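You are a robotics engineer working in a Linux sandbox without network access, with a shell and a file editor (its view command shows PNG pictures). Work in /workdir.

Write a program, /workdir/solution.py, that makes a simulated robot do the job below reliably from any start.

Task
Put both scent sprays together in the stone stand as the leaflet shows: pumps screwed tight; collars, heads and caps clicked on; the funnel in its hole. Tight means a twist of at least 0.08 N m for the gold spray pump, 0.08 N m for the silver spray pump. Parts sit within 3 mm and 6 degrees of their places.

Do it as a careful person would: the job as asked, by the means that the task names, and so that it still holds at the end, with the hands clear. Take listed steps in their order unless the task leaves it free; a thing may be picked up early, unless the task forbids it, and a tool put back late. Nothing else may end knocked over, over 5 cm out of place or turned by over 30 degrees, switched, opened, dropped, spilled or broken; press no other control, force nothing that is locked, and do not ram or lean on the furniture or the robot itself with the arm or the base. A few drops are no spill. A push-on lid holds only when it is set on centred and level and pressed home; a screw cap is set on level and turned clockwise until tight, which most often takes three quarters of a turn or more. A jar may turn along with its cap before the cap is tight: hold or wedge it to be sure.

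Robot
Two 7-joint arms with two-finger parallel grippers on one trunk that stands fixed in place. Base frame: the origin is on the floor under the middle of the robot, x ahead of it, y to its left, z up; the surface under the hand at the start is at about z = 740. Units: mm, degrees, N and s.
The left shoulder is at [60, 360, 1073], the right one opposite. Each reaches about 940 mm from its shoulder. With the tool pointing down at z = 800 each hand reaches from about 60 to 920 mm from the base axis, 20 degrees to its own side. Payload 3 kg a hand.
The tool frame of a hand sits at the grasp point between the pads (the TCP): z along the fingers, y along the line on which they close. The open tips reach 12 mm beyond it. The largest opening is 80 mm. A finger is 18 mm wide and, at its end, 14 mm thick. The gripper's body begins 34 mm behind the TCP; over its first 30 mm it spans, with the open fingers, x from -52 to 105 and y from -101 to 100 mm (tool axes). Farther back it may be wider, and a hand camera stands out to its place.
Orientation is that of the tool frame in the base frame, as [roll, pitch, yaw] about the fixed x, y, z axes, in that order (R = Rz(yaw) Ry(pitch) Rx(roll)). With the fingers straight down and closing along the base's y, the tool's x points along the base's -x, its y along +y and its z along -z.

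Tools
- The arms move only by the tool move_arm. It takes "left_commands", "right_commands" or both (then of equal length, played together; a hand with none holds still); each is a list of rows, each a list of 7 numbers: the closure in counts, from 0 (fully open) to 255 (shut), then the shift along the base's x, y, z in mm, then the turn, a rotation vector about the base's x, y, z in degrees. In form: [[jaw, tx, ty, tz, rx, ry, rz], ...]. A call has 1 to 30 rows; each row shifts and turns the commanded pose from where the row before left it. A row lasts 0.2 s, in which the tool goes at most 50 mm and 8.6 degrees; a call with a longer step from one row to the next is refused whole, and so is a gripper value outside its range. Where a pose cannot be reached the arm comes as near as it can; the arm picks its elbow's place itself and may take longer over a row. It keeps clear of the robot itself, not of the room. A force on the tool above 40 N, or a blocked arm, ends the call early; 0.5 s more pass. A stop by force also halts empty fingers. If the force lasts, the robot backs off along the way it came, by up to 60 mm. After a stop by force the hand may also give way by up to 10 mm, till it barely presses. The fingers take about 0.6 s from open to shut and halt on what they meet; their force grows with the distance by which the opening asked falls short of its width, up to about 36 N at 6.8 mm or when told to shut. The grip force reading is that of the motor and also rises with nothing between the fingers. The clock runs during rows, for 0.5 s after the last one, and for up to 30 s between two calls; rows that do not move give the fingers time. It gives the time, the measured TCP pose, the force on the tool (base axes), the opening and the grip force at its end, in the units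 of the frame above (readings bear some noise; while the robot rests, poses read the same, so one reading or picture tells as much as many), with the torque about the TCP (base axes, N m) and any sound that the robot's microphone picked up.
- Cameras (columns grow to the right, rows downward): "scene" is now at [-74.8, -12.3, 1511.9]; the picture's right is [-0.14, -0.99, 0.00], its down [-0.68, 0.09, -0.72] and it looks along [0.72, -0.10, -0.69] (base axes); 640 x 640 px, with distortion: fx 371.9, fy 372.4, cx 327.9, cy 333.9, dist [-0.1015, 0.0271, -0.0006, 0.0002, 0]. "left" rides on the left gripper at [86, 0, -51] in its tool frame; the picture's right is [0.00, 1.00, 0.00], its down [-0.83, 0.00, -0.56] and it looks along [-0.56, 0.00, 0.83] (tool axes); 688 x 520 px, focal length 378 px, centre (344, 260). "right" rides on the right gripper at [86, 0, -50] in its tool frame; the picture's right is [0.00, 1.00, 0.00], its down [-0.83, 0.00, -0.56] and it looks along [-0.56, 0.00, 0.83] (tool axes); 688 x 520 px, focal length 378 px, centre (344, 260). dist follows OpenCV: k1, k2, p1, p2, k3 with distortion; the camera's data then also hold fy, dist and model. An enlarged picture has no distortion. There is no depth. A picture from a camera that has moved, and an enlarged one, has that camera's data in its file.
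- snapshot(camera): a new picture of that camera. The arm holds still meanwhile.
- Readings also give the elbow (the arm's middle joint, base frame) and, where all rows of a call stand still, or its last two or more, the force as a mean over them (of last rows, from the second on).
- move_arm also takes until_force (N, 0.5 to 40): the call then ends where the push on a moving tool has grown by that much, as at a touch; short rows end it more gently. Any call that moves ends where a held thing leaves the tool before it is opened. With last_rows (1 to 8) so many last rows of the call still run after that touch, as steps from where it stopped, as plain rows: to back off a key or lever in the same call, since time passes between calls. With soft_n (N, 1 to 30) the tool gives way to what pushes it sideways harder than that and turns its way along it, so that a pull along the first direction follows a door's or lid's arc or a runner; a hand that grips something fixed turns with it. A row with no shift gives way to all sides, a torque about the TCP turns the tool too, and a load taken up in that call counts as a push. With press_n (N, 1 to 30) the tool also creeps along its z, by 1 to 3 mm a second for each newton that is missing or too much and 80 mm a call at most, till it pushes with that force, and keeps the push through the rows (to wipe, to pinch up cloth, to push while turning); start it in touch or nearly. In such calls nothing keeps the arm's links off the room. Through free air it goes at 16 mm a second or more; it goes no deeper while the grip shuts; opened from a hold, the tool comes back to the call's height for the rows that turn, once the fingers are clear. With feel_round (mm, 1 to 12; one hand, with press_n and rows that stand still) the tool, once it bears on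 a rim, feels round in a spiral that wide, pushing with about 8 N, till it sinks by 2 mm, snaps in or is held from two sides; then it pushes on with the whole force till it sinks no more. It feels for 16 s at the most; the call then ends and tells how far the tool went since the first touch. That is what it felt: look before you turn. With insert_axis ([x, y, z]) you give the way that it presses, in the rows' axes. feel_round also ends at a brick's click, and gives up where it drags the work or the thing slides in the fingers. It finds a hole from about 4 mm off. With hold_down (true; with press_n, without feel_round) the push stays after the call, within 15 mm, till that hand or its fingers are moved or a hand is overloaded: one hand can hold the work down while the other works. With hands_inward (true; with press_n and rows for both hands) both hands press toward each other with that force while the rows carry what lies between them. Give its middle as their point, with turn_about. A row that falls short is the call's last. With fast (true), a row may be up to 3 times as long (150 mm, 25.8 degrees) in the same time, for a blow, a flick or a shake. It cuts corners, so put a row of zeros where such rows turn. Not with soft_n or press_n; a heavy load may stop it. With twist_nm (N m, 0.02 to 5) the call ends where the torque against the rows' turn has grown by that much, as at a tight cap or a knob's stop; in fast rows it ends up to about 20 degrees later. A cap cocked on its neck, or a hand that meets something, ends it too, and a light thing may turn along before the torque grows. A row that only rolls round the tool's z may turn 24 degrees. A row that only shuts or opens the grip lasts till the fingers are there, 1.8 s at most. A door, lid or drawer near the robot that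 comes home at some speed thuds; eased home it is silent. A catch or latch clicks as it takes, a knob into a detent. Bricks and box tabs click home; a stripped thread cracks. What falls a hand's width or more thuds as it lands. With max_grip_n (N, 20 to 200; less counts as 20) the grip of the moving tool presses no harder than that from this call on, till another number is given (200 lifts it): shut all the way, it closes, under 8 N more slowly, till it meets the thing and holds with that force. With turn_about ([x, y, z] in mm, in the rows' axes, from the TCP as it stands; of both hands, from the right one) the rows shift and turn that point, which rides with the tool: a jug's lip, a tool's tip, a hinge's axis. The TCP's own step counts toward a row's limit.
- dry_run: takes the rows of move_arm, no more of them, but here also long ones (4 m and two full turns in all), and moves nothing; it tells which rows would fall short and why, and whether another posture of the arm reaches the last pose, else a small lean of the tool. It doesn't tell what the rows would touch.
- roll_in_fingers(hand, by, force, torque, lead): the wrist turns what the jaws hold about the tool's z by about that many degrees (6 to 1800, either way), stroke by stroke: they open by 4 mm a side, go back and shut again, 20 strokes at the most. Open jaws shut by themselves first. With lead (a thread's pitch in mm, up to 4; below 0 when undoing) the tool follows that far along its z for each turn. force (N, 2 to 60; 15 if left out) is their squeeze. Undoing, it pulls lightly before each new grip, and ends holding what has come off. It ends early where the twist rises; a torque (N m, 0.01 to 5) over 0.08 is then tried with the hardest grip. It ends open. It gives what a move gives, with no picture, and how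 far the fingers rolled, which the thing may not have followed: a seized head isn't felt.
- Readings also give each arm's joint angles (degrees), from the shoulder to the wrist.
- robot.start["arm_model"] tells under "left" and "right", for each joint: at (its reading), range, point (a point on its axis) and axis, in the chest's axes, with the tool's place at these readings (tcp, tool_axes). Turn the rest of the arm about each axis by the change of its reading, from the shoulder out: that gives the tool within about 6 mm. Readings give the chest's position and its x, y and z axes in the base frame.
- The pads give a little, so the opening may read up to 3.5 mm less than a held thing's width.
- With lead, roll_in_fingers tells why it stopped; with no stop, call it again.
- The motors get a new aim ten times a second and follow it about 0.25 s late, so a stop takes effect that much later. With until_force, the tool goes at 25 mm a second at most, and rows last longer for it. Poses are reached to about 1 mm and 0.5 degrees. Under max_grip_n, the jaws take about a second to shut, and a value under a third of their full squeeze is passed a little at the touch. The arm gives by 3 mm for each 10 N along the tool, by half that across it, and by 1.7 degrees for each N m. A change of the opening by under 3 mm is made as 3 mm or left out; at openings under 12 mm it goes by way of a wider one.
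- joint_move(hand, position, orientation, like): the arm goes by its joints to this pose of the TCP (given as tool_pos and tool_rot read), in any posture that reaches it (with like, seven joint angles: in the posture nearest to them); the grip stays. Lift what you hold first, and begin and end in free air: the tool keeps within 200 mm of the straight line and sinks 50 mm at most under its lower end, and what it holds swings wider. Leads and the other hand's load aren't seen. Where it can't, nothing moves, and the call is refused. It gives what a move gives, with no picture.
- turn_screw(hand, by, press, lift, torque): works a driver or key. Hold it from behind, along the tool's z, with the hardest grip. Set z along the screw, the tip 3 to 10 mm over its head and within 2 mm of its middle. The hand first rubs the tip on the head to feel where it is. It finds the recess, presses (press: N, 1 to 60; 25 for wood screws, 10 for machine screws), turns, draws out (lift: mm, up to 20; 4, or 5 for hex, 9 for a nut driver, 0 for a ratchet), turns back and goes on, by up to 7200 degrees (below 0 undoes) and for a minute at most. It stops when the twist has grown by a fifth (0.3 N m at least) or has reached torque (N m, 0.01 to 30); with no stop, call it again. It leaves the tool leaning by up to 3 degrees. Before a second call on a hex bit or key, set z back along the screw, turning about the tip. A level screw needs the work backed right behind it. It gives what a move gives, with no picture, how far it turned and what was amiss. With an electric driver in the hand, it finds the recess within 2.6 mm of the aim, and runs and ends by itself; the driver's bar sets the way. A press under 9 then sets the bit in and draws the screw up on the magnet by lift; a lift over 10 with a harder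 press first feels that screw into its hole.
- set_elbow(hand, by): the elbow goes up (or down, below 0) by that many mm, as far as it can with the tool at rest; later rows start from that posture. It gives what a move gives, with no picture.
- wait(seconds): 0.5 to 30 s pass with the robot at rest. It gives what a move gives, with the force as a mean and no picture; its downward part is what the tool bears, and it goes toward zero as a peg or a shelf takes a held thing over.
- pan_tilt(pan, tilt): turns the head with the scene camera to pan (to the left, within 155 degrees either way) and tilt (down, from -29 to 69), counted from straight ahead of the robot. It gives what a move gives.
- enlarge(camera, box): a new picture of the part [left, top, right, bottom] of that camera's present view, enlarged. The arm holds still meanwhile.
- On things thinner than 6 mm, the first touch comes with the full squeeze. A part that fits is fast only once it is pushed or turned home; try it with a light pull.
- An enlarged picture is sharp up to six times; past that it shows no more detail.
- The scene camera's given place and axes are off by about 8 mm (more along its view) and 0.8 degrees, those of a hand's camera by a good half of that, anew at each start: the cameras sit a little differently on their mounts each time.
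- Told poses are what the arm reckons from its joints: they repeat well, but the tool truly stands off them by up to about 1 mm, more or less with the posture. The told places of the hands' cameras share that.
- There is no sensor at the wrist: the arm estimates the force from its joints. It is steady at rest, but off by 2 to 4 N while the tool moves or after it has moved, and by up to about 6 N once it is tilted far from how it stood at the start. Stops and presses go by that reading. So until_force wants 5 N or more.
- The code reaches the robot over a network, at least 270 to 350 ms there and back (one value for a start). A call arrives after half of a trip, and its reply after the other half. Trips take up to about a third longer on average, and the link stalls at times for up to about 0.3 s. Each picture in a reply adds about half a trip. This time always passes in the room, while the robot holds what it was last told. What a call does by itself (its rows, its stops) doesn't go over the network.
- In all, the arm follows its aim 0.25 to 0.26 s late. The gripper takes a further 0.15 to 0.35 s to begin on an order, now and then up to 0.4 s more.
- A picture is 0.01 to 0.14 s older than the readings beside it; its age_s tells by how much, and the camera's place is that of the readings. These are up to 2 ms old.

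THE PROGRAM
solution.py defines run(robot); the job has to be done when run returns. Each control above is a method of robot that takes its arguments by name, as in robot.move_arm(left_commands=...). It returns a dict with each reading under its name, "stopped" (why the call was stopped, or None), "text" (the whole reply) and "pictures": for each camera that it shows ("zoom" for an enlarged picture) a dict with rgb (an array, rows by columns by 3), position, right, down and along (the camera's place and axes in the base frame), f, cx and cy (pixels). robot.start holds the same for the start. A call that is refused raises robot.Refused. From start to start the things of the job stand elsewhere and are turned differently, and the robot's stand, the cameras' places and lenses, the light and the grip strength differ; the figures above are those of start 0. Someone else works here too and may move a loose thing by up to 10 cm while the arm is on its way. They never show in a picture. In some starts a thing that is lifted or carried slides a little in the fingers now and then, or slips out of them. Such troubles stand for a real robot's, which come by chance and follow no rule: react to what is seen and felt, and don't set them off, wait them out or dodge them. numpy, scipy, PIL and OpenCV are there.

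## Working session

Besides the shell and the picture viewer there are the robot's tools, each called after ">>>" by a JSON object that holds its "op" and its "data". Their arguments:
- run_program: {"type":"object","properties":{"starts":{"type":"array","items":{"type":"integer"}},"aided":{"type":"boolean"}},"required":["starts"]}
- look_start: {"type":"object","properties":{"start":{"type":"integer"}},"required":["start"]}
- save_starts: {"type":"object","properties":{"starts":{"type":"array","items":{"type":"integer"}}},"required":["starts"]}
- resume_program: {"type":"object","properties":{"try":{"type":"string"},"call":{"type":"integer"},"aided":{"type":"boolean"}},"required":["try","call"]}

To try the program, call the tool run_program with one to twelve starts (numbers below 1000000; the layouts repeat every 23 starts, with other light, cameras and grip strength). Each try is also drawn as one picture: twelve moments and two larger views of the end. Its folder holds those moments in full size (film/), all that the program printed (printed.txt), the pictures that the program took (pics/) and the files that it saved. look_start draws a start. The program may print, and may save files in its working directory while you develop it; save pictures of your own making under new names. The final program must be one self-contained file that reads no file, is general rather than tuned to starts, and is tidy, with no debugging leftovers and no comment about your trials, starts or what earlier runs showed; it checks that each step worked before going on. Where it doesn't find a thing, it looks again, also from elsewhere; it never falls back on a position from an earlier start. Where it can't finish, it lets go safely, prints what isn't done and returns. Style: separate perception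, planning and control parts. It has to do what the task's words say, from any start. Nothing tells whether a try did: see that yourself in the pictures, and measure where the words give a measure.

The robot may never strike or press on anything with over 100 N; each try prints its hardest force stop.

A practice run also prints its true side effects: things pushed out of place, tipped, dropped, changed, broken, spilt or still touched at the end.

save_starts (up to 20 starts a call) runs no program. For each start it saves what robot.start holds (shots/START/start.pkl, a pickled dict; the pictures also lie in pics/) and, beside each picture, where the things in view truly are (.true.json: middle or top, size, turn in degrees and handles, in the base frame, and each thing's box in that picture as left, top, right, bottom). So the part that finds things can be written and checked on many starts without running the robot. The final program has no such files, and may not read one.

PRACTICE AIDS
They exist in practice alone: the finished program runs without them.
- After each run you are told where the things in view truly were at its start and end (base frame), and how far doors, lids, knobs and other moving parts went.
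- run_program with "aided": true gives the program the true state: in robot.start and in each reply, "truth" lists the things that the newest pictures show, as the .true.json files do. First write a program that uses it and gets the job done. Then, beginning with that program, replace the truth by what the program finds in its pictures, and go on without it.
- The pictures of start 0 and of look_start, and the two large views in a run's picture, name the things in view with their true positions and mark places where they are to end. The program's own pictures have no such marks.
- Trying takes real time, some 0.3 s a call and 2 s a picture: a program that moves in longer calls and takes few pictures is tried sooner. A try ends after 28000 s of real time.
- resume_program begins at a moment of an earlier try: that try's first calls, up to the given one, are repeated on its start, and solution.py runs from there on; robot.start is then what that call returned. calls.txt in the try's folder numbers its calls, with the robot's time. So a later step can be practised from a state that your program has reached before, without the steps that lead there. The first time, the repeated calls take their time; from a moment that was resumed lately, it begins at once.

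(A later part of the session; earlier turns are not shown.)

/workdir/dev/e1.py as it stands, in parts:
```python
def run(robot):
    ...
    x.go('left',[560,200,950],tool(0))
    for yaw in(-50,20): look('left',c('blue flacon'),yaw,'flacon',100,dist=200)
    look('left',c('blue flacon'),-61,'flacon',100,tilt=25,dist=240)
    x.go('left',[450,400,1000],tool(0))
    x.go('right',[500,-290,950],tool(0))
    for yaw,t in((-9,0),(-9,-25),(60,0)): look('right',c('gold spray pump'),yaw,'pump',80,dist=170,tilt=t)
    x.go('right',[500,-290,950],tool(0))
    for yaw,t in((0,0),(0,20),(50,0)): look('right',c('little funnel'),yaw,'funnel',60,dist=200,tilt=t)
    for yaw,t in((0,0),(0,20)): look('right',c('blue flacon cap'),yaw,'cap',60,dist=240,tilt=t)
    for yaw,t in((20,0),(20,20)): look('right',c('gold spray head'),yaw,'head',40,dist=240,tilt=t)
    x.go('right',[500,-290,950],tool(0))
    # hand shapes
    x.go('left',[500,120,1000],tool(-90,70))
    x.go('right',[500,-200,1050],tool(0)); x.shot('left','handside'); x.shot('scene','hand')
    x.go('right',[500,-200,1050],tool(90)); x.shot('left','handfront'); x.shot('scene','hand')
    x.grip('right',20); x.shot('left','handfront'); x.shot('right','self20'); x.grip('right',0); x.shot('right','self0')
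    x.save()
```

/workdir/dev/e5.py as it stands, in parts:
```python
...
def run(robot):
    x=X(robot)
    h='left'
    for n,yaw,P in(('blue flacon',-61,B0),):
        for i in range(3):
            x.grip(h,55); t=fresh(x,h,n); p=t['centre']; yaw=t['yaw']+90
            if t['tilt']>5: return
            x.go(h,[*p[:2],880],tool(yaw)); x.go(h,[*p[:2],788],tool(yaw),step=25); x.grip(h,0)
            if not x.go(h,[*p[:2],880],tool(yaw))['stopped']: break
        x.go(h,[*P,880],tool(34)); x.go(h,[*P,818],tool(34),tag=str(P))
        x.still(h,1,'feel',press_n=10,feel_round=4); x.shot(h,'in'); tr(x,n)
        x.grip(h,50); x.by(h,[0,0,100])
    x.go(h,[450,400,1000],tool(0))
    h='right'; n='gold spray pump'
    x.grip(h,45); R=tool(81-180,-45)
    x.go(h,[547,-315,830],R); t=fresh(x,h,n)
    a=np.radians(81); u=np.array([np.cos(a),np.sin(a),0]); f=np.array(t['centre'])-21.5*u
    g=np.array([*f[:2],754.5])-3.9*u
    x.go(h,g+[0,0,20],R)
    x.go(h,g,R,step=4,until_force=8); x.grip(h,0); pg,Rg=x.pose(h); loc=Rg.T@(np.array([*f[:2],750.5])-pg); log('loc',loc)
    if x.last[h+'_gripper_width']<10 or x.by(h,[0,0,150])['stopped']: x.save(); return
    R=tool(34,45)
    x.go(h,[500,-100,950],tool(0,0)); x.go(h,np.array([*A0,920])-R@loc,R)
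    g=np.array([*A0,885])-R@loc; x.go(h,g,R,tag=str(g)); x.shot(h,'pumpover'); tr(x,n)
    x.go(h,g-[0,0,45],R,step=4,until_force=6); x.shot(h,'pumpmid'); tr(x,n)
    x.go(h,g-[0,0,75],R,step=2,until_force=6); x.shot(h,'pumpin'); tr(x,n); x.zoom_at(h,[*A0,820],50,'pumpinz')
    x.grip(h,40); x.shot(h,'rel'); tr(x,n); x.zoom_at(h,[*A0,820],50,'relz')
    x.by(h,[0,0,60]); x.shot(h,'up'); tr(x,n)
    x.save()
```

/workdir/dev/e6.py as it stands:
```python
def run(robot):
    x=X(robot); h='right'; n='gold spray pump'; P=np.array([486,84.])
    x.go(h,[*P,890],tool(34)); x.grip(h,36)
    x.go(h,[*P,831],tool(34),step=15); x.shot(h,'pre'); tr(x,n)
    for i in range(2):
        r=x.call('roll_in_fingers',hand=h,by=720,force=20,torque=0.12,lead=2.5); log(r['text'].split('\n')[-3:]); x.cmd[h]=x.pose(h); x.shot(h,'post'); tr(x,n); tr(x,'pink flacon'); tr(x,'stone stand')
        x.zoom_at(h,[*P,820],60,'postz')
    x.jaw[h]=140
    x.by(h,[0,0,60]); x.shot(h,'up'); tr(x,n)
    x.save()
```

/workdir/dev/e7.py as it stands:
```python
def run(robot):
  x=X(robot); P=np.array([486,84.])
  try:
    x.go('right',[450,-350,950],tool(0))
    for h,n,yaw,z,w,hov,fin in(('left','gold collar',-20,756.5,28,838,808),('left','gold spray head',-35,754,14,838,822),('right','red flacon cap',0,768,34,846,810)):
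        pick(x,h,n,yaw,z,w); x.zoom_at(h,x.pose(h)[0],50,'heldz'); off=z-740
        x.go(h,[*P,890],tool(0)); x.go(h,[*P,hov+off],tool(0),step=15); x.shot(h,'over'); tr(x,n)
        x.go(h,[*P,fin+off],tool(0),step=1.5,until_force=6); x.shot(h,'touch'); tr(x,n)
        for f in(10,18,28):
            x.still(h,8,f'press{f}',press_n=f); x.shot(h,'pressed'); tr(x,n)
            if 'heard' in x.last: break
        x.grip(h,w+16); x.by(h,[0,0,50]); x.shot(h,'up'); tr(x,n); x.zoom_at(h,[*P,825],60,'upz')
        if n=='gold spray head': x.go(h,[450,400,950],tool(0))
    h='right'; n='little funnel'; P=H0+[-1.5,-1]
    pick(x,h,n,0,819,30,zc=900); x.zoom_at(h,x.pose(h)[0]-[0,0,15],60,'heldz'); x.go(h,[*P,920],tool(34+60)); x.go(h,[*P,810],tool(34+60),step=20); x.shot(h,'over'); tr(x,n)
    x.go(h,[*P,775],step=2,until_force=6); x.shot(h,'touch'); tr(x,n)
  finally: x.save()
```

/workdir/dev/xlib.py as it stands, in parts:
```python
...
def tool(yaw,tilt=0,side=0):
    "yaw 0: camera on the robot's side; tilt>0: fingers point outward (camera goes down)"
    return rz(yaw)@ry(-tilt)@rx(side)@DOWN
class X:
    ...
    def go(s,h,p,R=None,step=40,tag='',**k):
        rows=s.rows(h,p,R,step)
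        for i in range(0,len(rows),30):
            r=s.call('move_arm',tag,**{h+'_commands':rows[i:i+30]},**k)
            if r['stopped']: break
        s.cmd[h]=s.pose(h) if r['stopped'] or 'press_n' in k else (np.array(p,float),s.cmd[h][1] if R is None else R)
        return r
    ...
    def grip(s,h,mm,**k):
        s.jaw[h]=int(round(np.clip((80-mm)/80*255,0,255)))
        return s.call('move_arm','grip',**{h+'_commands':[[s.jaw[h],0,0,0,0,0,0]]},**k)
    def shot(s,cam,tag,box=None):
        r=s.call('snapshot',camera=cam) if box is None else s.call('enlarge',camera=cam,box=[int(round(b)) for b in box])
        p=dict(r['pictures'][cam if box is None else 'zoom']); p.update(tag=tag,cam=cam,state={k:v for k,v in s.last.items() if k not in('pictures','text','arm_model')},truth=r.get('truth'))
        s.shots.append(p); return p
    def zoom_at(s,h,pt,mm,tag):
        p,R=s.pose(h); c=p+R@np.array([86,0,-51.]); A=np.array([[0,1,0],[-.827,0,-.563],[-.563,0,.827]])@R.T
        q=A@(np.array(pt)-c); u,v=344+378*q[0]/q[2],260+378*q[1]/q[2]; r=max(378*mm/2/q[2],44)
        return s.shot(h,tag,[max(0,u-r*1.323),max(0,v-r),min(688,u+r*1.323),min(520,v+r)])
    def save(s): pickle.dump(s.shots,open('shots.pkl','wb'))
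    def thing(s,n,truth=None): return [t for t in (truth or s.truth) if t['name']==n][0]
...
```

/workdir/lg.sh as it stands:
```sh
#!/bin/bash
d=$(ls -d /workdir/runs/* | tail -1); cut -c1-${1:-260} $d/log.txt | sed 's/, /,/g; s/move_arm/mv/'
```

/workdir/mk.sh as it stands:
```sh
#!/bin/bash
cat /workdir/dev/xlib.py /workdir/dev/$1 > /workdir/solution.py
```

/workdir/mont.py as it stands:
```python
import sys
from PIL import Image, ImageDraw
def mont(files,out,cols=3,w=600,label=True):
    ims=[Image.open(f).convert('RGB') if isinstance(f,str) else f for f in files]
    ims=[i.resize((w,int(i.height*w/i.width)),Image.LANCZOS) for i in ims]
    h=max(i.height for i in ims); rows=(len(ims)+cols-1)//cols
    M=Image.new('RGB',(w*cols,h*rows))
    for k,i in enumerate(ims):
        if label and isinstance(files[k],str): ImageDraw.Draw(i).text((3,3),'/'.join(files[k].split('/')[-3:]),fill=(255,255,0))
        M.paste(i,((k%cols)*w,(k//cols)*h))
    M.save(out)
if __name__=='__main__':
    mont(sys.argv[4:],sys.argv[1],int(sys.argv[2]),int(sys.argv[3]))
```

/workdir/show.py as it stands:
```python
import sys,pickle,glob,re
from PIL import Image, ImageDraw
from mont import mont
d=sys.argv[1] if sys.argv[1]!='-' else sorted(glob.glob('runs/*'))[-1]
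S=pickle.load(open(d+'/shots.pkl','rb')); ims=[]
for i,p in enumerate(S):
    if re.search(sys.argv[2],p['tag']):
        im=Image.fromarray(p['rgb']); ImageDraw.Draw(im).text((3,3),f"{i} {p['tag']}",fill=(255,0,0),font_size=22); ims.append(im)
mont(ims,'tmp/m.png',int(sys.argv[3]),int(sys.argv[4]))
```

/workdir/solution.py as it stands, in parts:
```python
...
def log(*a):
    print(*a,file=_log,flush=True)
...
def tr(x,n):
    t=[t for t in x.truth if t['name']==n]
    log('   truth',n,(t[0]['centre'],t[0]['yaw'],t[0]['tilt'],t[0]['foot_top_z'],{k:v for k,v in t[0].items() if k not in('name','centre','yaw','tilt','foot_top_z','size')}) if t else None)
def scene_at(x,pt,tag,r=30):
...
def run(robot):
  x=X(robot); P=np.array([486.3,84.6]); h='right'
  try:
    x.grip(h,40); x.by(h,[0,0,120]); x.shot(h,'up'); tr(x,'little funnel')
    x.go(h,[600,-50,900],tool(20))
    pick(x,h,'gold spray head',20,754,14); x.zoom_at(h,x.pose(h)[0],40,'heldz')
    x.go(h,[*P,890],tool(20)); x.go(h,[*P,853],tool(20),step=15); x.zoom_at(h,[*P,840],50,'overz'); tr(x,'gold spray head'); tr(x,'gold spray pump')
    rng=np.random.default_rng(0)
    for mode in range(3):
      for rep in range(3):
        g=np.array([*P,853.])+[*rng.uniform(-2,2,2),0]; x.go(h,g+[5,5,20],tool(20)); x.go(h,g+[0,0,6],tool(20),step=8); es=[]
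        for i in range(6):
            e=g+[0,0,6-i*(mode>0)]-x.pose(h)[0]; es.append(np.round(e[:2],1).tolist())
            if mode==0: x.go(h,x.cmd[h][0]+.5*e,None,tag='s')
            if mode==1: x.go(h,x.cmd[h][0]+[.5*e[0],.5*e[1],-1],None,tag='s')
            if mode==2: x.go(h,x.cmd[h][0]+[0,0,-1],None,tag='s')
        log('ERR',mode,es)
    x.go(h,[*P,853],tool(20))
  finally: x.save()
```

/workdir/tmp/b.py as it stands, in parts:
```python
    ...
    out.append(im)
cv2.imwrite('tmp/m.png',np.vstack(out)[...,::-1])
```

```bash
cd /workdir
mkdir -p src; python3 - <<'EOF'
import pickle,numpy as np
from scipy.spatial.transform import Rotation as Rot
np.set_printoptions(precision=2,suppress=True,linewidth=150)
S=pickle.load(open('runs/004_start0/shots.pkl','rb'))
for p in S[0:40:4]:
    h=p['cam']; st=p['state']; R=Rot.from_euler('xyz',st[h+'_tool_rot'],degrees=True).as_matrix()
    C=np.array([p['right'],p['down'],p['along']]).T
    print(h,R.T@(p['position']-st[h+'_tool_pos']),Rot.from_matrix(R.T@C).as_euler('xyz',degrees=True),p['f'],p['cx'],p['cy'])
for s in range(8):
    st=pickle.load(open(f'shots/{s}/start.pkl','rb'))
    for h in('left','right'):
        p=st['pictures'][h]; R=Rot.from_euler('xyz',st[h+'_tool_rot'],degrees=True).as_matrix(); C=np.array([p['right'],p['down'],p['along']]).T
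        print(s,h,R.T@(p['position']-st[h+'_tool_pos']),Rot.from_matrix(R.T@C).as_euler('xyz',degrees=True),p['f'],p['cx'],p['cy'],p['rgb'].shape,[k for k in p if k not in('rgb','position','right','down','along','f','cx','cy','age_s')], end=' | ')
    print(st['pictures']['scene']['f'])
EOF
sed -n 3,12p runs/011_start0/log.txt | cut -c1-150
```

```text
left [ 85.49   0.48 -50.05] [-34.37  -0.15  90.01] 378.4 344.0 260.0
left [ 85.32   0.35 -50.4 ] [-34.11  -0.08  90.16] 378.4 344.0 260.0
left [ 85.01  -0.42 -49.65] [-34.43   0.02  89.93] 378.4 344.0 260.0
left [ 85.07   0.02 -50.2 ] [-34.15  -0.08  89.97] 378.4 344.0 260.0
left [ 85.26   0.5  -50.35] [-34.21  -0.11  90.28] 378.4 344.0 260.0
right [ 86.11   0.09 -50.5 ] [-34.33  -0.11  90.03] 378.4 344.0 260.0
right [ 86.93   0.62 -50.81] [-34.05   0.03  90.25] 378.4 344.0 260.0
right [ 86.1    0.24 -51.15] [-33.98  -0.11  89.99] 378.4 344.0 260.0
right [ 86.12   0.85 -51.2 ] [-34.19   0.01  89.85] 378.4 344.0 260.0
right [ 86.1    0.21 -51.2 ] [-34.17  -0.11  90.04] 378.4 344.0 260.0
0 left [ 85.01   0.25 -50.15] [-34.16  -0.13  90.08] 378.4 344.0 260.0 (520, 688, 3) [] | 0 right [ 86.4    0.75 -51.2 ] [-34.23  -0.1   90.1 ] 378.4 344.0 260.0 (520, 688, 3) [] | 371.9
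1 left [ 85.39   0.1  -50.05] [-34.3    0.06  90.01] 378.4 344.0 260.0 (520, 688, 3) [] | 1 right [ 86.31   0.55 -51.25] [-34.25  -0.01  90.01] 378.4 344.0 260.0 (520, 688, 3) [] | 368.5
2 left [ 85.2    0.04 -50.  ] [-34.17   0.03  90.03] 378.4 344.0 260.0 (520, 688, 3) [] | 2 right [ 86.59   0.7  -50.65] [-34.22   0.06  89.97] 378.4 344.0 260.0 (520, 688, 3) [] | 372.4
3 left [ 85.4   0.1 -50.1] [-34.12   0.03  89.97] 378.4 344.0 260.0 (520, 688, 3) [] | 3 right [ 86.5   0.5 -51.2] [-34.14   0.03  89.96] 378.4 344.0 260.0 (520, 688, 3) [] | 355.5
4 left [ 85.4    0.05 -50.4 ] [-34.2   -0.    90.07] 378.4 344.0 260.0 (520, 688, 3) [] | 4 right [ 86.3    0.25 -51.  ] [-34.19  -0.05  90.03] 378.4 344.0 260.0 (520, 688, 3) [] | 328.2
5 left [ 85.39   0.3  -49.95] [-34.2    0.02  89.96] 378.4 344.0 260.0 (520, 688, 3) [] | 5 right [ 86.3   0.2 -51.1] [-34.15  -0.03  89.96] 378.4 344.0 260.0 (520, 688, 3) [] | 329.4
6 left [ 85.2  -0.1 -50.4] [-34.15   0.05  89.99] 378.4 344.0 260.0 (520, 688, 3) [] | 6 right [ 86.4   0.6 -50.9] [-34.17   0.01  89.97] 378.4 344.0 260.0 (520, 688, 3) [] | 323.8
7 left [ 85.4   0.  -50. ] [-34.23   0.04  89.97] 378.4 344.0 260.0 (520, 688, 3) [] | 7 right [ 86.2   0.3 -51.1] [-34.2    0.01  89.98] 378.4 344.0 260.0 (520, 688, 3) [] | 351.0
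[200.1] move_arm  l: p[718.5, 210.4, 889.6] r[-180.0, -0.1, 160.0] F[0.7, 0.6, -1.1] M[-0.31, 0.15, 0.12] w47.0 g0.1  
[201.6] move_arm  l: p[718.7, 211.1, 781.8] r[-180.0, 0.1, 160.0] F[0.5, 1.1, 0.5] M[-0.35, 0.16, 0.26] w47.0 g0.0  
[205.4] move_arm  l: p[751.5, 271.5, 767.5] r[179.4, 0.4, 160.1] F[-4.3, -5.5, 18.0] M[0.03, -0.24, 0.2] w48.0 g0.0  
[207.2] move_arm grip l: p[753.9, 278.2, 768.0] r[179.5, 0.6, 160.2] F[2.7, 6.4, 16.7] M[-0.05, -0.11, 0.03] w0.0 g28.4  
[208.9] move_arm  l: p[748.8, 273.9, 890.5] r[-180.0, 0.0, 160.1] F[1.6, 1.5, -0.8] M[-0.45, 0.13, 0.15] w0.0 g28.7  
[210.5] move_arm grip l: p[749.1, 274.0, 890.3] r[-180.0, 0.0, 160.1] F[1.6, 0.5, -1.4] M[-0.22, 0.14, 0.14] w48.0 g0.1  
[212.2] move_arm  l: p[761.4, 288.5, 890.2] r[-180.0, -0.1, 160.1] F[0.8, -0.2, -1.1] M[-0.14, 0.18, 0.06] w48.0 g0.1  
[213.9] move_arm  l: p[761.8, 288.4, 781.0] r[-180.0, -0.1, 160.1] F[1.1, 0.1, -1.3] M[-0.21, 0.06, 0.09] w48.0 g0.1  
[215.9] move_arm  l: p[761.8, 288.4, 756.6] r[-180.0, 0.0, 160.1] F[0.3, -1.0, -0.1] M[-0.09, 0.06, 0.42] w48.0 g0.1  
[217.8] move_arm grip l: p[761.7, 288.6, 756.3] r[-180.0, 0.0, 160.1] F[0.3, -1.1, 0.0] M[-0.04, 0.12, 0.39] w31.9 g36.4  
```

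```bash
cd /workdir/src; cat > 00_head.py <<'EOF'
"""Puts two scent sprays together in their stone stand, as the leaflet shows.

The file has five parts:
  1. Shapes      what the things and the hand look like
  2. Perception  finds things in pictures by fitting these shapes to edges
  3. Planning    chooses arm, grip and way so that nothing is hit
  4. Control     moves the arms
  5. The job     the steps of the leaflet, each of them checked

Lengths are in mm and angles in degrees. A pose is a 4 x 4 matrix.
"""
import itertools
import math
from dataclasses import dataclass

import cv2
import numpy as np
from scipy.optimize import least_squares
from scipy.spatial import ConvexHull
from scipy.spatial.transform import Rotation


EOF
cat > 10_shapes.py <<'EOF'
# =============================================================================
# 1. Shapes
# =============================================================================

UP = np.array([0.0, 0.0, 1.0])


def pose(position=(0, 0, 0), rotation=None):
    matrix = np.eye(4)
    matrix[:3, 3] = position
    if rotation is not None:
        matrix[:3, :3] = rotation
    return matrix


def turn(vector):
    """The rotation matrix of a rotation vector."""
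    return cv2.Rodrigues(np.radians(np.asarray(vector, float)))[0]


def turn_between(start, end):
    """The rotation vector that takes one orientation to another."""
    return Rotation.from_matrix(end[:3, :3] @ start[:3, :3].T).as_rotvec(degrees=True)


def spun(angle):
    return pose(rotation=turn([0, 0, angle]))


def nudged(matrix, change):
    """A pose shifted by change[:3] and turned about its origin by change[3:]."""
    return pose(matrix[:3, 3] + change[:3], turn(change[3:]) @ matrix[:3, :3])


def inverse(matrix):
    back = matrix[:3, :3].T
    return pose(-back @ matrix[:3, 3], back)


def apply(matrix, points):
    return np.asarray(points, float) @ matrix[:3, :3].T + matrix[:3, 3]


def heading(vector):
    return math.degrees(math.atan2(vector[1], vector[0]))


def lean_of(matrix):
    """How far a thing's axis is from upright."""
    return math.degrees(math.acos(np.clip(matrix[2, 2], -1, 1)))


def wrapped(angle, period=360):
    return (angle + period / 2) % period - period / 2


def ring(radius, z, count=48, x=0.0):
    angles = np.linspace(0, 2 * np.pi, count, endpoint=False)
    return np.column_stack([x + radius * np.cos(angles), radius * np.sin(angles), np.full(count, z)])


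def along_line(start, end, spacing):
    """Evenly spaced points of a line, and its direction at each of them."""
    start, end = np.asarray(start, float), np.asarray(end, float)
    length = np.linalg.norm(end - start)
    count = max(1, round(length / spacing))
    shares = (np.arange(count) + 0.5) / count
    return start + shares[:, None] * (end - start), np.tile((end - start) / length, (count, 1))


class Piece:
    """A convex solid, given by its corners."""

    def __init__(self, corners):
        self.hull = ConvexHull(corners)
        self.corners = self.hull.points[self.hull.vertices]
        self.planes = np.unique(self.hull.equations.round(5), axis=0)

    def edges(self):
        """Each edge: its two ends and the normals of the faces that meet there."""
        normals = self.hull.equations[:, :3]
        for face, (corners, others) in enumerate(zip(self.hull.simplices, self.hull.neighbors)):
            for k, other in enumerate(others):
                if face < other and normals[face] @ normals[other] < 0.99999:
                    yield *self.hull.points[np.delete(corners, k)], normals[face], normals[other]

    def hides(self, points, eye, margin):
        """Whether the piece, grown by a margin, lies between the points and the eye."""
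        at_point = points @ self.planes[:, :3].T + self.planes[:, 3] - margin
        rate = self.planes[:, :3] @ eye + self.planes[:, 3] - margin - at_point
        crossing = -at_point / np.where(np.abs(rate) < 1e-9, 1e-9, rate)
        enter = np.where(rate <= -1e-9, crossing, 0).max(axis=1)
        leave = np.where(rate > -1e-9, crossing, 1).min(axis=1)
        return np.maximum(enter, 0) < np.minimum(leave, 1)


def lathe(*profile):
    """A round piece from its (radius, height) pairs."""
    return Piece(np.vstack([ring(radius, z) for radius, z in profile]))


def block(xs, ys, zs, rounding=0.0):
    low, high = np.array([xs, ys, zs], float).T
    corners = np.array(list(itertools.product(*zip(low + rounding, high - rounding))))
    if rounding:
        ways = np.array([way for way in itertools.product((-1, 0, 1), repeat=3) if any(way)], float)
        ways /= np.linalg.norm(ways, axis=1, keepdims=True)
        corners = (corners[:, None] + rounding * ways).reshape(-1, 3)
    return Piece(corners)


def loop(points, normal):
    """A closed line drawn on a flat face."""
    return [(a, b, normal) for a, b in zip(points, np.roll(points, -1, axis=0))]


def rectangle(xs, ys, z):
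    return np.array([[xs[0], ys[0], z], [xs[1], ys[0], z], [xs[1], ys[1], z], [xs[0], ys[1], z]])


class Shape:
    """Convex pieces and the lines on their faces, as points that may show as edges."""

    def __init__(self, pieces, lines=(), spacing=1.5):
        self.pieces = pieces
        self.corners = np.vstack([piece.corners for piece in pieces]) if pieces else np.zeros((0, 3))
        edges = [(*edge, edge[2] @ edge[3] < 0.68) for piece in pieces for edge in piece.edges()]
        edges += [(a, b, normal, normal, True) for a, b, normal in lines]
        samples = []
        for a, b, normal, other_normal, sharp in edges:
            if np.linalg.norm(np.subtract(b, a)) > 0.15 * spacing:
                samples += [(p, t, normal, other_normal, sharp) for p, t in zip(*along_line(a, b, spacing))]
        self.points, self.tangents, self.normals, self.other_normals, self.sharp = (
            np.array(column) for column in zip(*samples))

    def visible(self, eye):
        """The indices of the edge points that show from an eye (in the shape's frame)."""
        rays = eye - self.points
        rays /= np.linalg.norm(rays, axis=1, keepdims=True)
        one, other = (rays * self.normals).sum(axis=1), (rays * self.other_normals).sum(axis=1)
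        index = np.flatnonzero((one * other < 0) | ((np.minimum(one, other) > 0.12) & self.sharp))
        return index[~self.hides(self.points[index], eye, -0.15)]

    def hides(self, points, eye, margin):
        hidden = np.zeros(len(points), bool)
        for piece in self.pieces:
            hidden |= piece.hides(points, eye, margin)
        return hidden


# Each thing's frame has its origin in the middle of its foot, with z up its axis.
POCKET_PLACES = (-52.0, 18.0)
POCKET_WIDTH, POCKET_FLOOR = 35.6, 8.0
HOLE_PLACE, STAND_HEIGHT = 70.0, 26.0

STAND = Shape(
    [block((-95, 95), (-36, 36), (0, STAND_HEIGHT))],
    [line for x in POCKET_PLACES
     for line in loop(rectangle(x + np.array([-0.5, 0.5]) * POCKET_WIDTH,
                                np.array([-0.5, 0.5]) * POCKET_WIDTH, STAND_HEIGHT), UP)]
    + loop(ring(3.6, STAND_HEIGHT, 16, HOLE_PLACE), UP), spacing=3)
FLACON = Shape([block((-17, 17), (-17, 17), (0, 62), rounding=2), lathe((7.5, 62), (7.5, 74))], spacing=2)
PUMP = Shape([lathe((1.3, 0), (1.3, 39)), lathe((1.3, 39), (3.2, 43), (3.2, 51)),
              lathe((10.5, 51), (10.5, 64), (9.5, 65)), lathe((2, 65), (2, 73))])
COLLAR = Shape([lathe((17, 0), (17, 3)), lathe((13.5, 3), (13.5, 15))],
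               loop(ring(11, 15), UP) + loop(ring(11, 0), -UP))
HEAD = Shape([lathe((7, 0), (7, 15), (6, 16))], loop(ring(2.3, 0, 16), -UP), spacing=1)
CAP = Shape([lathe((17, 0), (17, 35.2), (15.2, 37))], loop(ring(14, 0), -UP))
FUNNEL = Shape([lathe((3, 0), (3, 15)), lathe((3, 15), (15, 27), (15, 36))])


EOF
cat > 20_fit.py <<'EOF'
# =============================================================================
# 2. Perception
# =============================================================================

# Brightness and two colour differences; colour tells an outline from a shadow.
CHANNELS = np.array([[0.25, 0.35, 0.25], [1.2, -1.2, 0.0], [0.8, 0.8, -1.6]], np.float32)


class View:
    """A pinhole picture. 'covers' lists the (shape, pose) pairs that hide what is behind them."""

    def __init__(self, picture, camera, covers=()):
        self.rgb = picture["rgb"]
        self.focal = picture["f"]
        self.centre = np.array([picture["cx"], picture["cy"]]) - 0.5
        self.size = np.array(self.rgb.shape[1::-1])
        self.camera = camera
        self.eye = camera[:3, 3]
        self.covers = list(covers)
        self._slopes = {}

    def pixels(self, points):
        """Where points given in the camera's frame show."""
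        return self.centre + self.focal * points[..., :2] / np.maximum(points[..., 2:], 1)

    def project(self, points):
        return self.pixels(apply(inverse(self.camera), points))

    def on_level(self, pixels, z):
        """The points at height z that show at these pixels."""
        flat = (np.asarray(pixels, float) - self.centre) / self.focal
        rays = np.concatenate([flat, np.ones_like(flat[..., :1])], axis=-1) @ self.camera[:3, :3].T
        return self.eye + rays * (z - self.eye[2]) / np.minimum(rays[..., 2:], -1e-3)

    def scale_at(self, point):
        """Pixels to the mm at a point."""
        return self.focal / max((point - self.eye) @ self.camera[:3, 2], 1)

    def contains(self, pixels, border=3):
        return ((pixels > border) & (pixels < self.size - 1 - border)).all(axis=-1)

    def slopes(self, blur):
        """The picture's contrast across x and across y, channel by channel."""
        blur = 2 ** (round(2 * math.log2(max(blur, 1.0))) / 2)
        if blur not in self._slopes:
            level = np.log(cv2.GaussianBlur(self.rgb.astype(np.float32), (0, 0), blur) + 25) @ CHANNELS.T
            self._slopes[blur] = [cv2.Sobel(level, cv2.CV_32F, dx, 1 - dx) * (blur * 0.31) for dx in (1, 0)]
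        return self._slopes[blur]

    def contrast(self, pixels, normals, blur):
        """The contrast across and along lines that pass these pixels (rows by columns by 2)."""
        maps = pixels.astype(np.float32)
        gx, gy = (cv2.remap(slope, maps, None, cv2.INTER_LINEAR) for slope in self.slopes(blur))
        nx, ny = normals[..., :1].astype(np.float32), normals[..., 1:].astype(np.float32)
        return np.linalg.norm(gx * nx + gy * ny, axis=-1), np.linalg.norm(gy * nx - gx * ny, axis=-1)

    def edges(self, shape, place, margin=1.0):
        """A shape's visible edge points (own frame), their pixels and their normals in the picture."""
        index = shape.visible(apply(inverse(place), self.eye))
        points = apply(place, shape.points[index])
        pixels = self.project(points)
        ways = self.project(points + shape.tangents[index] @ place[:3, :3].T) - pixels
        lengths = np.linalg.norm(ways, axis=1)
        keep = self.contains(pixels) & (lengths > 0.25 * self.scale_at(place[:3, 3]))
        for cover, cover_place in self.covers:
            back = inverse(cover_place)
            keep[keep] = ~cover.hides(apply(back, points[keep]), apply(back, self.eye), margin)
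        normals = ways[keep, ::-1] * [1, -1] / lengths[keep, None]
        return shape.points[index[keep]], pixels[keep], normals

    def silhouette(self, shape, place, grow=0.0):
        mask = np.zeros(self.rgb.shape[:2], np.uint8)
        for piece in shape.pieces:
            corners = np.clip(self.project(apply(place, piece.corners)), -9000, 9000)
            outline = cv2.convexHull(corners.round().astype(np.int32))
            cv2.fillConvexPoly(mask, outline, 1)
            if grow:
                cv2.polylines(mask, [outline], True, 1, 1 + round(2 * grow * self.scale_at(place[:3, 3])))
        return mask > 0


def edge_quality(across, along):
    """Near 1 for a clear edge that runs the expected way, near 0 for none."""
    return np.maximum(across - along, 0) / (across + 0.05)


def match_edges(view, shape, place, reach):
    """Looks across each edge of a shape for the picture's edge, up to 'reach' mm away."""
    points, pixels, normals = view.edges(shape, place, margin=reach + 0.5)
    if not len(points):
        return points, pixels, normals, np.zeros(0)
    span = max(reach * view.scale_at(place[:3, 3]), 2.0)
    steps = np.linspace(-span, span, 25)
    across, along = view.contrast(pixels[:, None] + steps[:, None] * normals[:, None], normals[:, None], span / 6)
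    peaks = (across[:, 1:-1] >= across[:, :-2]) & (across[:, 1:-1] > across[:, 2:])
    quality = edge_quality(across, along)[:, 1:-1] * peaks
    best = (quality * across[:, 1:-1] ** 0.3 * np.exp(-0.8 * (steps[1:-1] / span) ** 2)).argmax(axis=1)
    rows = np.arange(len(points))
    before, at, after = (across[rows, best + k] for k in range(3))
    shift = np.clip(0.5 * (before - after) / np.minimum(before - 2 * at + after, -1e-9), -0.5, 0.5)
    offsets = steps[best + 1] + shift * (steps[1] - steps[0])
    return points, pixels + offsets[:, None] * normals, normals, quality[rows, best]


def fit(sightings, spread, reaches, start=None):
    """Finds the unknowns with which shapes fall on the pictures' edges.

    A sighting is (view, shape, place), where place(unknowns) is the shape's pose.
    'spread' tells how far from zero each unknown is expected.
    """
    spread = np.asarray(spread, float)
    unknowns = np.zeros(len(spread)) if start is None else np.array(start, float)
    for reach in reaches:
        matches = [match_edges(view, shape, place(unknowns), reach) for view, shape, place in sightings]
        weights = np.concatenate([match[3] for match in matches])
        scales = [view.scale_at(place(unknowns)[:3, 3]) for view, _, place in sightings]
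        slacks = [max(reach * scale / 4, 0.5) for scale in scales]

        def misses(values):
            return np.concatenate([
                ((view.project(apply(place(values), points)) - found) * normals).sum(axis=1) / slack
                for (view, _, place), (points, found, normals, _), slack in zip(sightings, matches, slacks)])

        slopes = np.column_stack([misses(unknowns + step) for step in 0.01 * np.eye(len(spread))])
        miss = misses(unknowns)
        slopes = (slopes - miss[:, None]) / 0.01
        change = np.zeros(len(spread))
        for softness in (4, 2, 1, 1, 1):
            trust = 0.3 * weights / (1 + ((miss + slopes @ change) / softness) ** 2)
            normal = slopes.T @ (trust[:, None] * slopes) + np.diag(spread ** -2)
            change = -np.linalg.solve(normal, slopes.T @ (trust * miss) + unknowns / spread ** 2)
        unknowns = unknowns + change
    return unknowns


def edge_score(view, shape, place, tolerance=0.3):
    """The share of a shape's edges that the picture shows, from 0 to 1."""
    _, pixels, normals = view.edges(shape, place)
    if len(pixels) < 10:
        return 0.0
    span = max(tolerance * view.scale_at(place[:3, 3]), 0.8)
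    probes = pixels[:, None] + np.linspace(-span, span, 5)[:, None] * normals[:, None]
    return float(edge_quality(*view.contrast(probes, normals[:, None], span / 1.5)).max(axis=1).mean())


EOF
cd ..; cat > build.py <<'EOF'
import glob,sys
src=''.join(open(f).read() for f in sorted(glob.glob('/workdir/src/*.py')))
open('/workdir/lib.py','w').write(src)
extra=''.join(open('/workdir/dev/'+f).read() for f in sys.argv[1:])
open('/workdir/solution.py','w').write(src+extra)
EOF
cat > dv.py <<'EOF'
from lib import *
import lib, pickle, glob
from PIL import Image, ImageDraw
from mont import mont
np.set_printoptions(precision=2,suppress=True,linewidth=170)
def told(p): 
    return pose(p['position'],Rotation.from_matrix(np.array([p['right'],p['down'],p['along']]).T).as_matrix())
def toolpose(st,h): return pose(st[h+'_tool_pos'],Rotation.from_euler('xyz',st[h+'_tool_rot'],degrees=True).as_matrix())
def overlay(v,items,text='',crop=None):
    im=Image.fromarray(v.rgb.copy()); d=ImageDraw.Draw(im); allp=[]
    for sh,pl in items:
        _,px,_=v.edges(sh,pl); allp.append(px)
        for u,w in px: d.rectangle([u-.5,w-.5,u+.5,w+.5],fill=(0,255,0))
    if crop and allp and len(np.vstack(allp)):
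        a=np.vstack(allp); c=(a.min(0)+a.max(0))/2; r=(a.max(0)-a.min(0)).max()/2*crop+5; im=im.crop((c[0]-r,c[1]-r,c[0]+r,c[1]+r)).resize((400,400),Image.BICUBIC); d=ImageDraw.Draw(im)
    d.text((3,3),text,fill=(255,0,0),font_size=20); return im
EOF
cat > tmp/c.py <<'EOF'
import sys; sys.path.insert(0,'.')
from dv import *
S=pickle.load(open('runs/004_start0/shots.pkl','rb'))
T={t['name']:t for t in S[0]['truth']}
T0=pickle.load(open('shots/0/start.pkl','rb')); import json
T={t['name']:t for t in json.load(open('shots/0/pics/000_scene.true.json'))['things']}
ims=[]
for i,p in enumerate(S[:40]):
    if not p['tag'].endswith('_z'): continue
    n,sh={'stand':('stone stand',STAND),'collar':('gold collar',COLLAR),'flacon':('blue flacon',FLACON),'pump':('gold spray pump',PUMP),'funnel':('little funnel',FUNNEL),'cap':('blue flacon cap',CAP),'head':('gold spray head',HEAD)}[p['tag'][:-2]]
    t=T[n]; P=pose([*t['centre'][:2],t['foot_top_z'][0]],turn([0,0,t['yaw']]))
    if sh is PUMP: P=pose([*t['centre'][:2],750.5],turn([0,0,81])@turn([0,-90,0]))@pose([0,0,-36.5])
    v=View(p,told(p)); pl=lambda x:nudged(P,x)
    x=fit([(v,sh,pl)],[5,5,.5,.1,.1,3],[6,4,3,2]); x=fit([(v,sh,pl)],[5,5,5,1,1,3],[2,1,.6,.4,.3],x)
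    print(i,n,x,round(edge_score(v,sh,pl(x)),2))
    ims.append(overlay(v,[(sh,pl(x))],str(i),1.1))
mont(ims,'tmp/m.png',5,395)
EOF
python3 build.py; time python3 tmp/c.py
```

```text
1 stone stand [ 4.21  0.61 -2.92  0.4  -0.27 -0.22] 0.75
3 stone stand [ 0.95  3.65 -2.93  0.18  0.38 -0.29] 0.71
5 stone stand [-2.99  2.37 -3.38 -0.1   0.56 -0.2 ] 0.71
7 stone stand [-4.48 -2.34 -2.92 -0.75  0.5  -0.26] 0.74
9 gold collar [ 4.28  1.34 -1.38  0.66  0.59  0.2 ] 0.82
11 gold collar [-0.16  3.33 -1.46 -0.07  1.04 -0.45] 0.81
13 gold collar [ 1.64  4.05 -1.88  0.    0.5   0.24] 0.75
15 blue flacon [ 4.5   0.85 -6.29  1.36  1.1  -1.85] 0.7
17 blue flacon [-0.02  4.21 -4.12  0.09  0.55 -0.49] 0.66
19 blue flacon [ 5.94 -1.64 -3.96  1.91  0.93  0.09] 0.73
21 gold spray pump [ 3.27  2.05 -9.17  0.12 -0.   -0.64] 0.68
23 gold spray pump [-1.59  3.12 -6.38  0.84 -0.34 -0.2 ] 0.68
25 gold spray pump [-1.72  2.68 -6.39  0.07 -0.23 -0.25] 0.58
27 little funnel [ 0.33  3.16 -3.99  0.06 -0.27  1.19] 0.74
29 little funnel [ 4.76  3.39 -6.9   0.2  -0.34 -0.24] 0.52
31 little funnel [-1.71  2.53 -4.15  0.5  -0.37 -0.16] 0.79
33 blue flacon cap [ 0.81  2.17  0.29 -0.32  0.57 -0.87] 0.58
35 blue flacon cap [ 3.47  2.1  -0.87  0.01  0.08 -0.35] 0.56
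37 gold spray head [ 0.65  2.94 -6.2  -0.13  0.24 -1.26] 0.87
39 gold spray head [ 2.43  3.95 -5.48 -0.1   0.42 -1.41] 0.9
real	0m4.218s
user	0m3.930s
sys	0m0.349s
```

View /workdir/tmp/m.png

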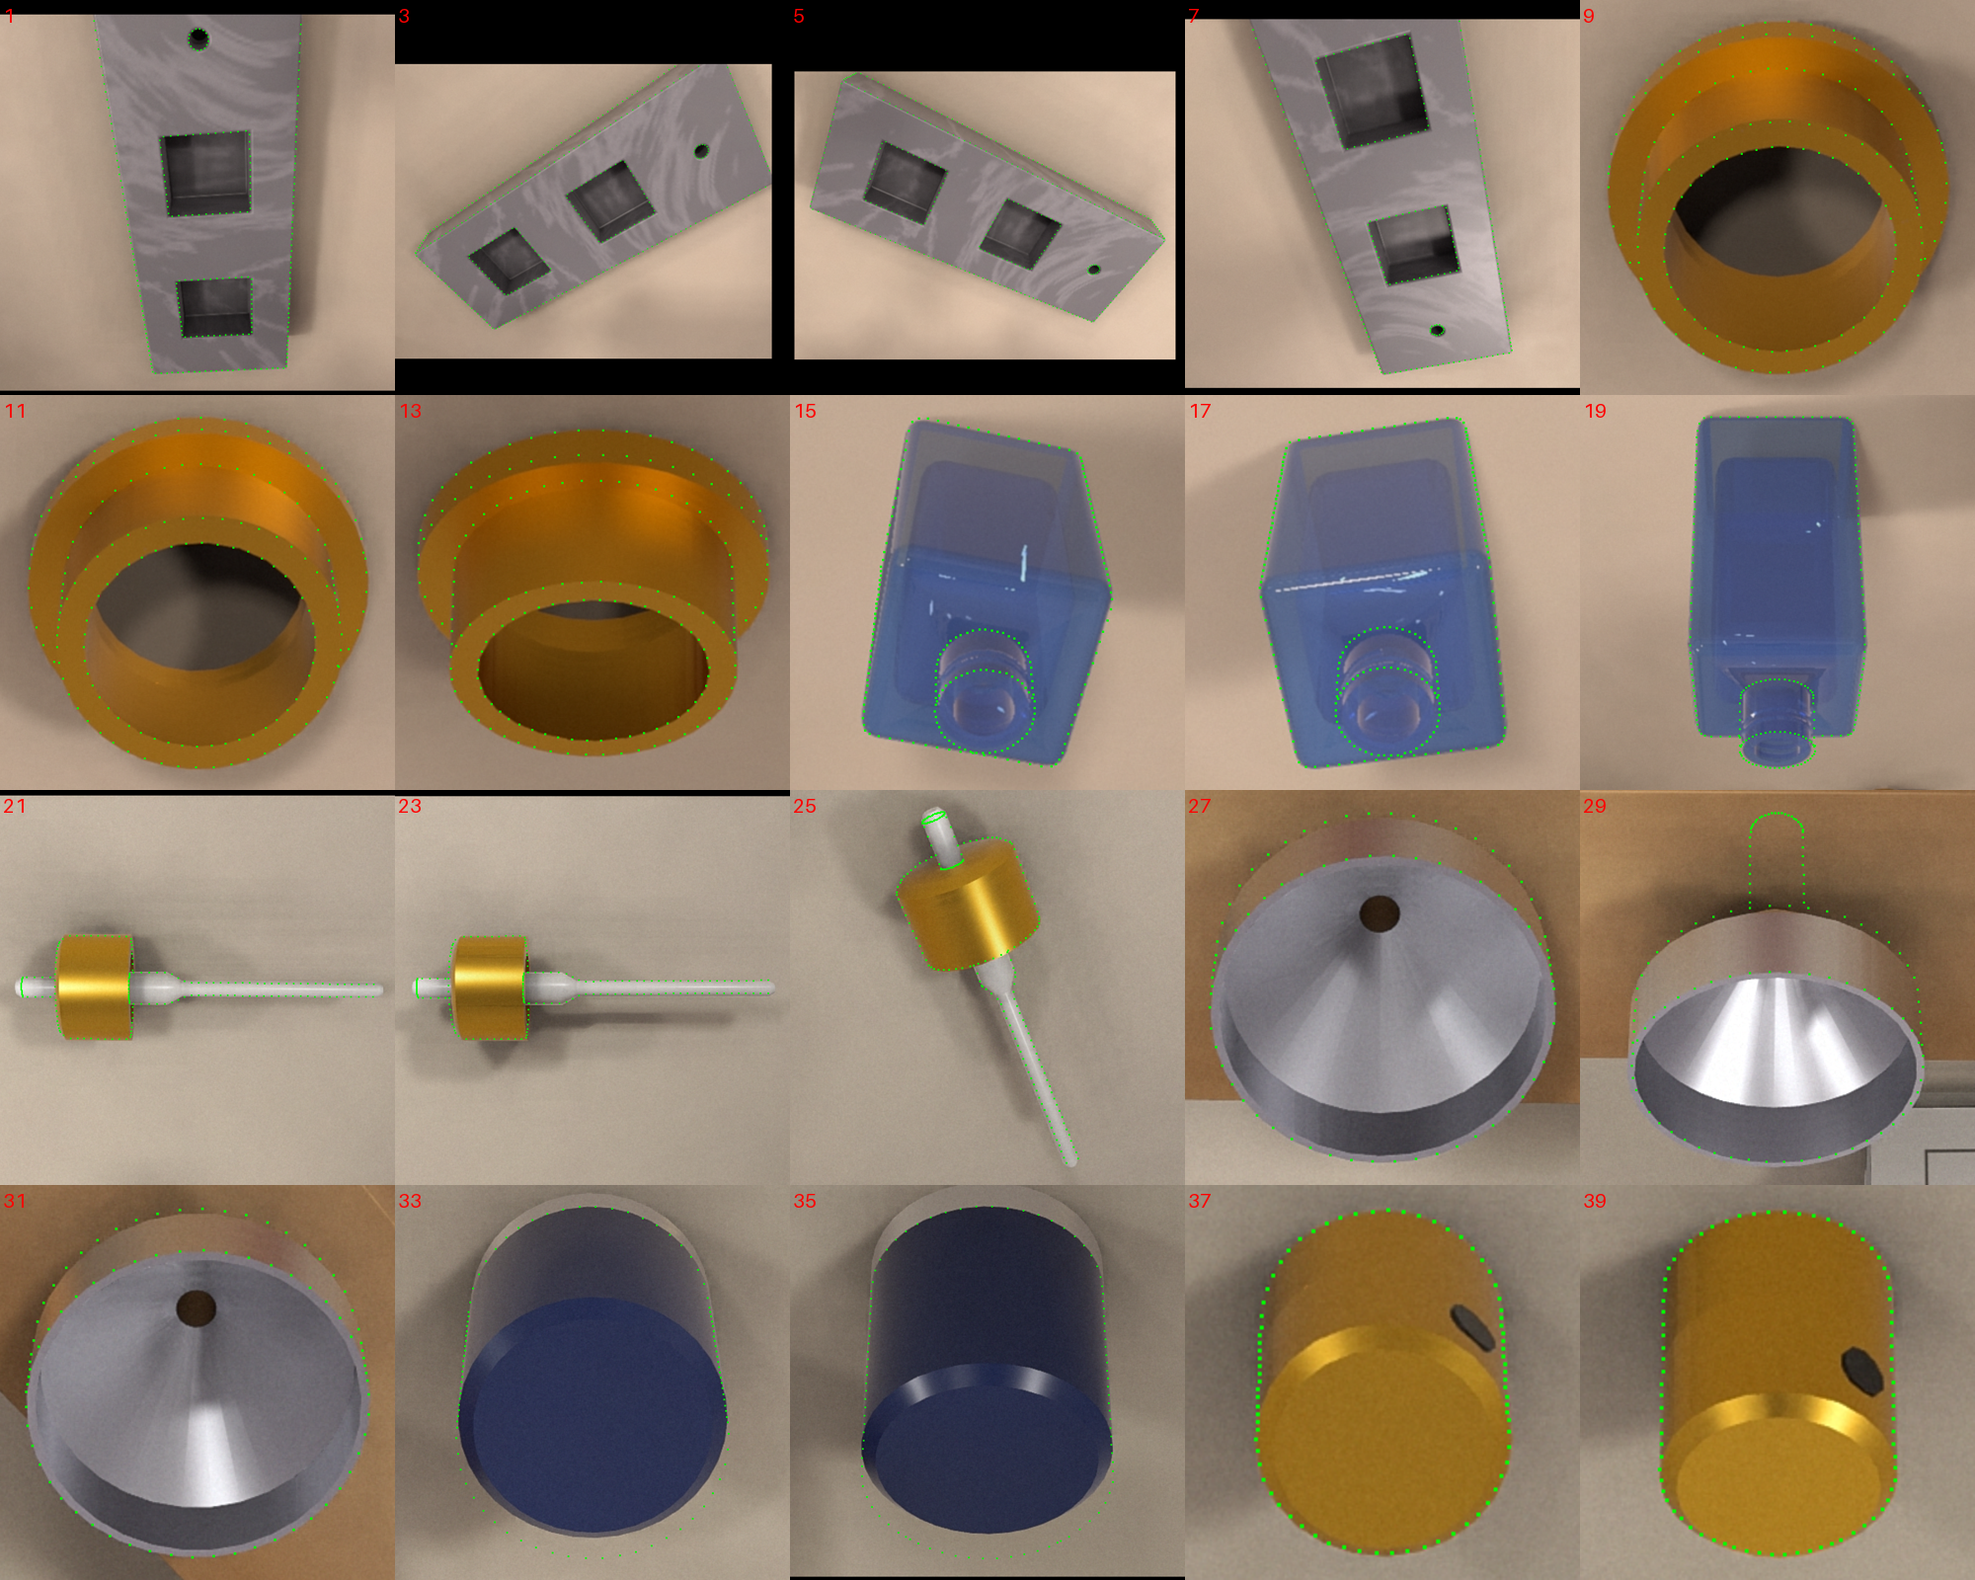

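```bash
cd /workdir/dev && cat > e9.py <<'EOF'
def run(robot):
  x=X(robot); T=robot.start['truth']
  c=lambda n: np.array(x.thing(n,T)['centre'])
  def look(h,pt,yaw,tag,mm,tilt=0,dist=190,off=8):
        R=tool(yaw,tilt); cam=np.array([86,0,-51.]); al=np.array([-.563,0,.827])
        d=al*np.cos(np.radians(off))-np.array([-.827,0,-.563])*np.sin(np.radians(off))
        p=pt-R@(cam+d*dist)
        if p[2]<845: p=pt-R@(cam+d*(dist+(845-p[2])/max(.3,(R@d)[2]*-1)))
        x.go(h,p,R,tag=tag)
        if mm>200: x.shot(h,tag)
        else: x.zoom_at(h,pt,mm,tag)
  try:
    for h,o,s in(('left','right',1),('right','left',-1)):
        x.go(o,[350,-s*550,1000],tool(0))
        x.go(h,[450,s*330,900],tool(0,-25))
        for w in(80,50,24):
            x.grip(h,w); p,R=x.pose(h)
            x.shot(h,'fingers')
            for sg in(1,-1): x.zoom_at(h,p+R@[0,sg*(w/2+6),0],36,'finger')
        x.grip(h,80)
        x.go(h,[420,s*100,950],tool(0))
        for yaw,t,d in((-100,0,230),(-60,0,230),(-30,20,260),(-20,-25,220),(20,0,300),(30,0,200),(60,15,240),(100,0,230),(100,-25,230),(150,0,230)):
            look(h,c('stone stand'),-s*yaw,'stand',300,t,d)
        x.go(h,[450,s*100,950],tool(0))
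        L=[('gold collar',45,'collar',0),('blue flacon',95,'flacon',0),('silver spray head',30,'head',0)] if s>0 else [('silver spray pump',85,'pump',0),('pink flacon',95,'flacon',0),('red flacon cap',58,'cap',0),('blue flacon cap',58,'cap',0),('little funnel',50,'funnel',0)]
        for n,mm,tag,_ in L:
            for yaw,t in((-50,0),(0,-25),(0,25),(50,0),(90 if s<0 else -90,10)): look(h,c(n),yaw+(0 if s>0 else 0),tag+':'+n,mm,t,175 if 'flacon'!=tag and 'funnel'!=tag else 220)
            x.go(h,[520,s*150,950],tool(0))
    for yaw,t in((0,0),(-40,0),(40,10),(0,-25)): look('right',np.array([735,-270,770]),yaw,'rack',300,t,280)
    for p,yaw,t in(([600,-100,1000],0,25),([600,-300,950],30,30),([600,50,1000],-25,25),([680,-100,1130],0,0)): x.go('right',p,tool(yaw,t)); x.shot('right','leaflet')
  finally: x.save()
EOF
../mk.sh e9.py
```

```text
(no output)
```

>>> {"op": "run_program", "data": {"starts": [0], "aided": true}}

```text
start 0: the program ran to its end; ended at 276 s after 178 calls; force stops 0; side effects: none; picture: runs/013_start0/film.png
truly, at the start (base frame, mm): stone stand middle [458.0, 128.0, 753.0], turned 124.0 degrees; pink flacon middle [565.0, -83.0, 777.0], turned -10.0 degrees; blue flacon middle [657.0, 56.0, 777.0], turned -151.0 degrees; little funnel middle [735.0, -325.0, 800.0], turned -90.0 degrees; gold spray pump middle [551.0, -290.0, 751.0], turned 81.0 degrees; gold collar middle [718.0, 211.0, 747.0], turned -94.0 degrees; gold spray head middle [766.0, -63.0, 748.0], turned -113.0 degrees; red flacon cap middle [667.0, -328.0, 758.0], turned 179.0 degrees; silver spray pump middle [474.0, -73.0, 751.0], turned 10.0 degrees; silver collar middle [804.0, 332.0, 747.0], turned -63.0 degrees; silver spray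 head middle [745.0, 102.0, 748.0], turned 163.0 degrees; blue flacon cap middle [707.0, -141.0, 758.0], turned 92.0 degrees; scent spray leaflet middle [918.0, -95.0, 873.0], turned -88.0 degrees
truly, at the end (base frame, mm): stone stand middle [458.0, 128.0, 753.0], turned 124.0 degrees; pink flacon middle [565.0, -83.0, 777.0], turned -10.0 degrees; blue flacon middle [657.0, 56.0, 777.0], turned -151.0 degrees; little funnel middle [735.0, -325.0, 800.0], turned -90.0 degrees; gold spray pump middle [551.0, -290.0, 751.0], turned 81.0 degrees; gold collar middle [718.0, 211.0, 747.0], turned -94.0 degrees; gold spray head middle [766.0, -63.0, 748.0], turned -113.0 degrees; red flacon cap middle [667.0, -328.0, 758.0], turned 179.0 degrees; silver spray pump middle [474.0, -73.0, 751.0], turned 10.0 degrees; silver collar middle [804.0, 332.0, 747.0], turned -63.0 degrees; silver spray head middle [745.0, 102.0, 748.0], turned 163.0 degrees; blue flacon cap middle [707.0, -141.0, 758.0], turned 92.0 degrees; scent spray leaflet middle [918.0, -95.0, 873.0], turned -88.0 degrees
```

```bash
cd /workdir; ls -d runs/* | tail -1; grep -c STOP $(ls -d runs/* | tail -1)/log.txt; python3 show.py - 'rack|leaflet|finger$' 5 390
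```

```text
runs/013_start0
0
```

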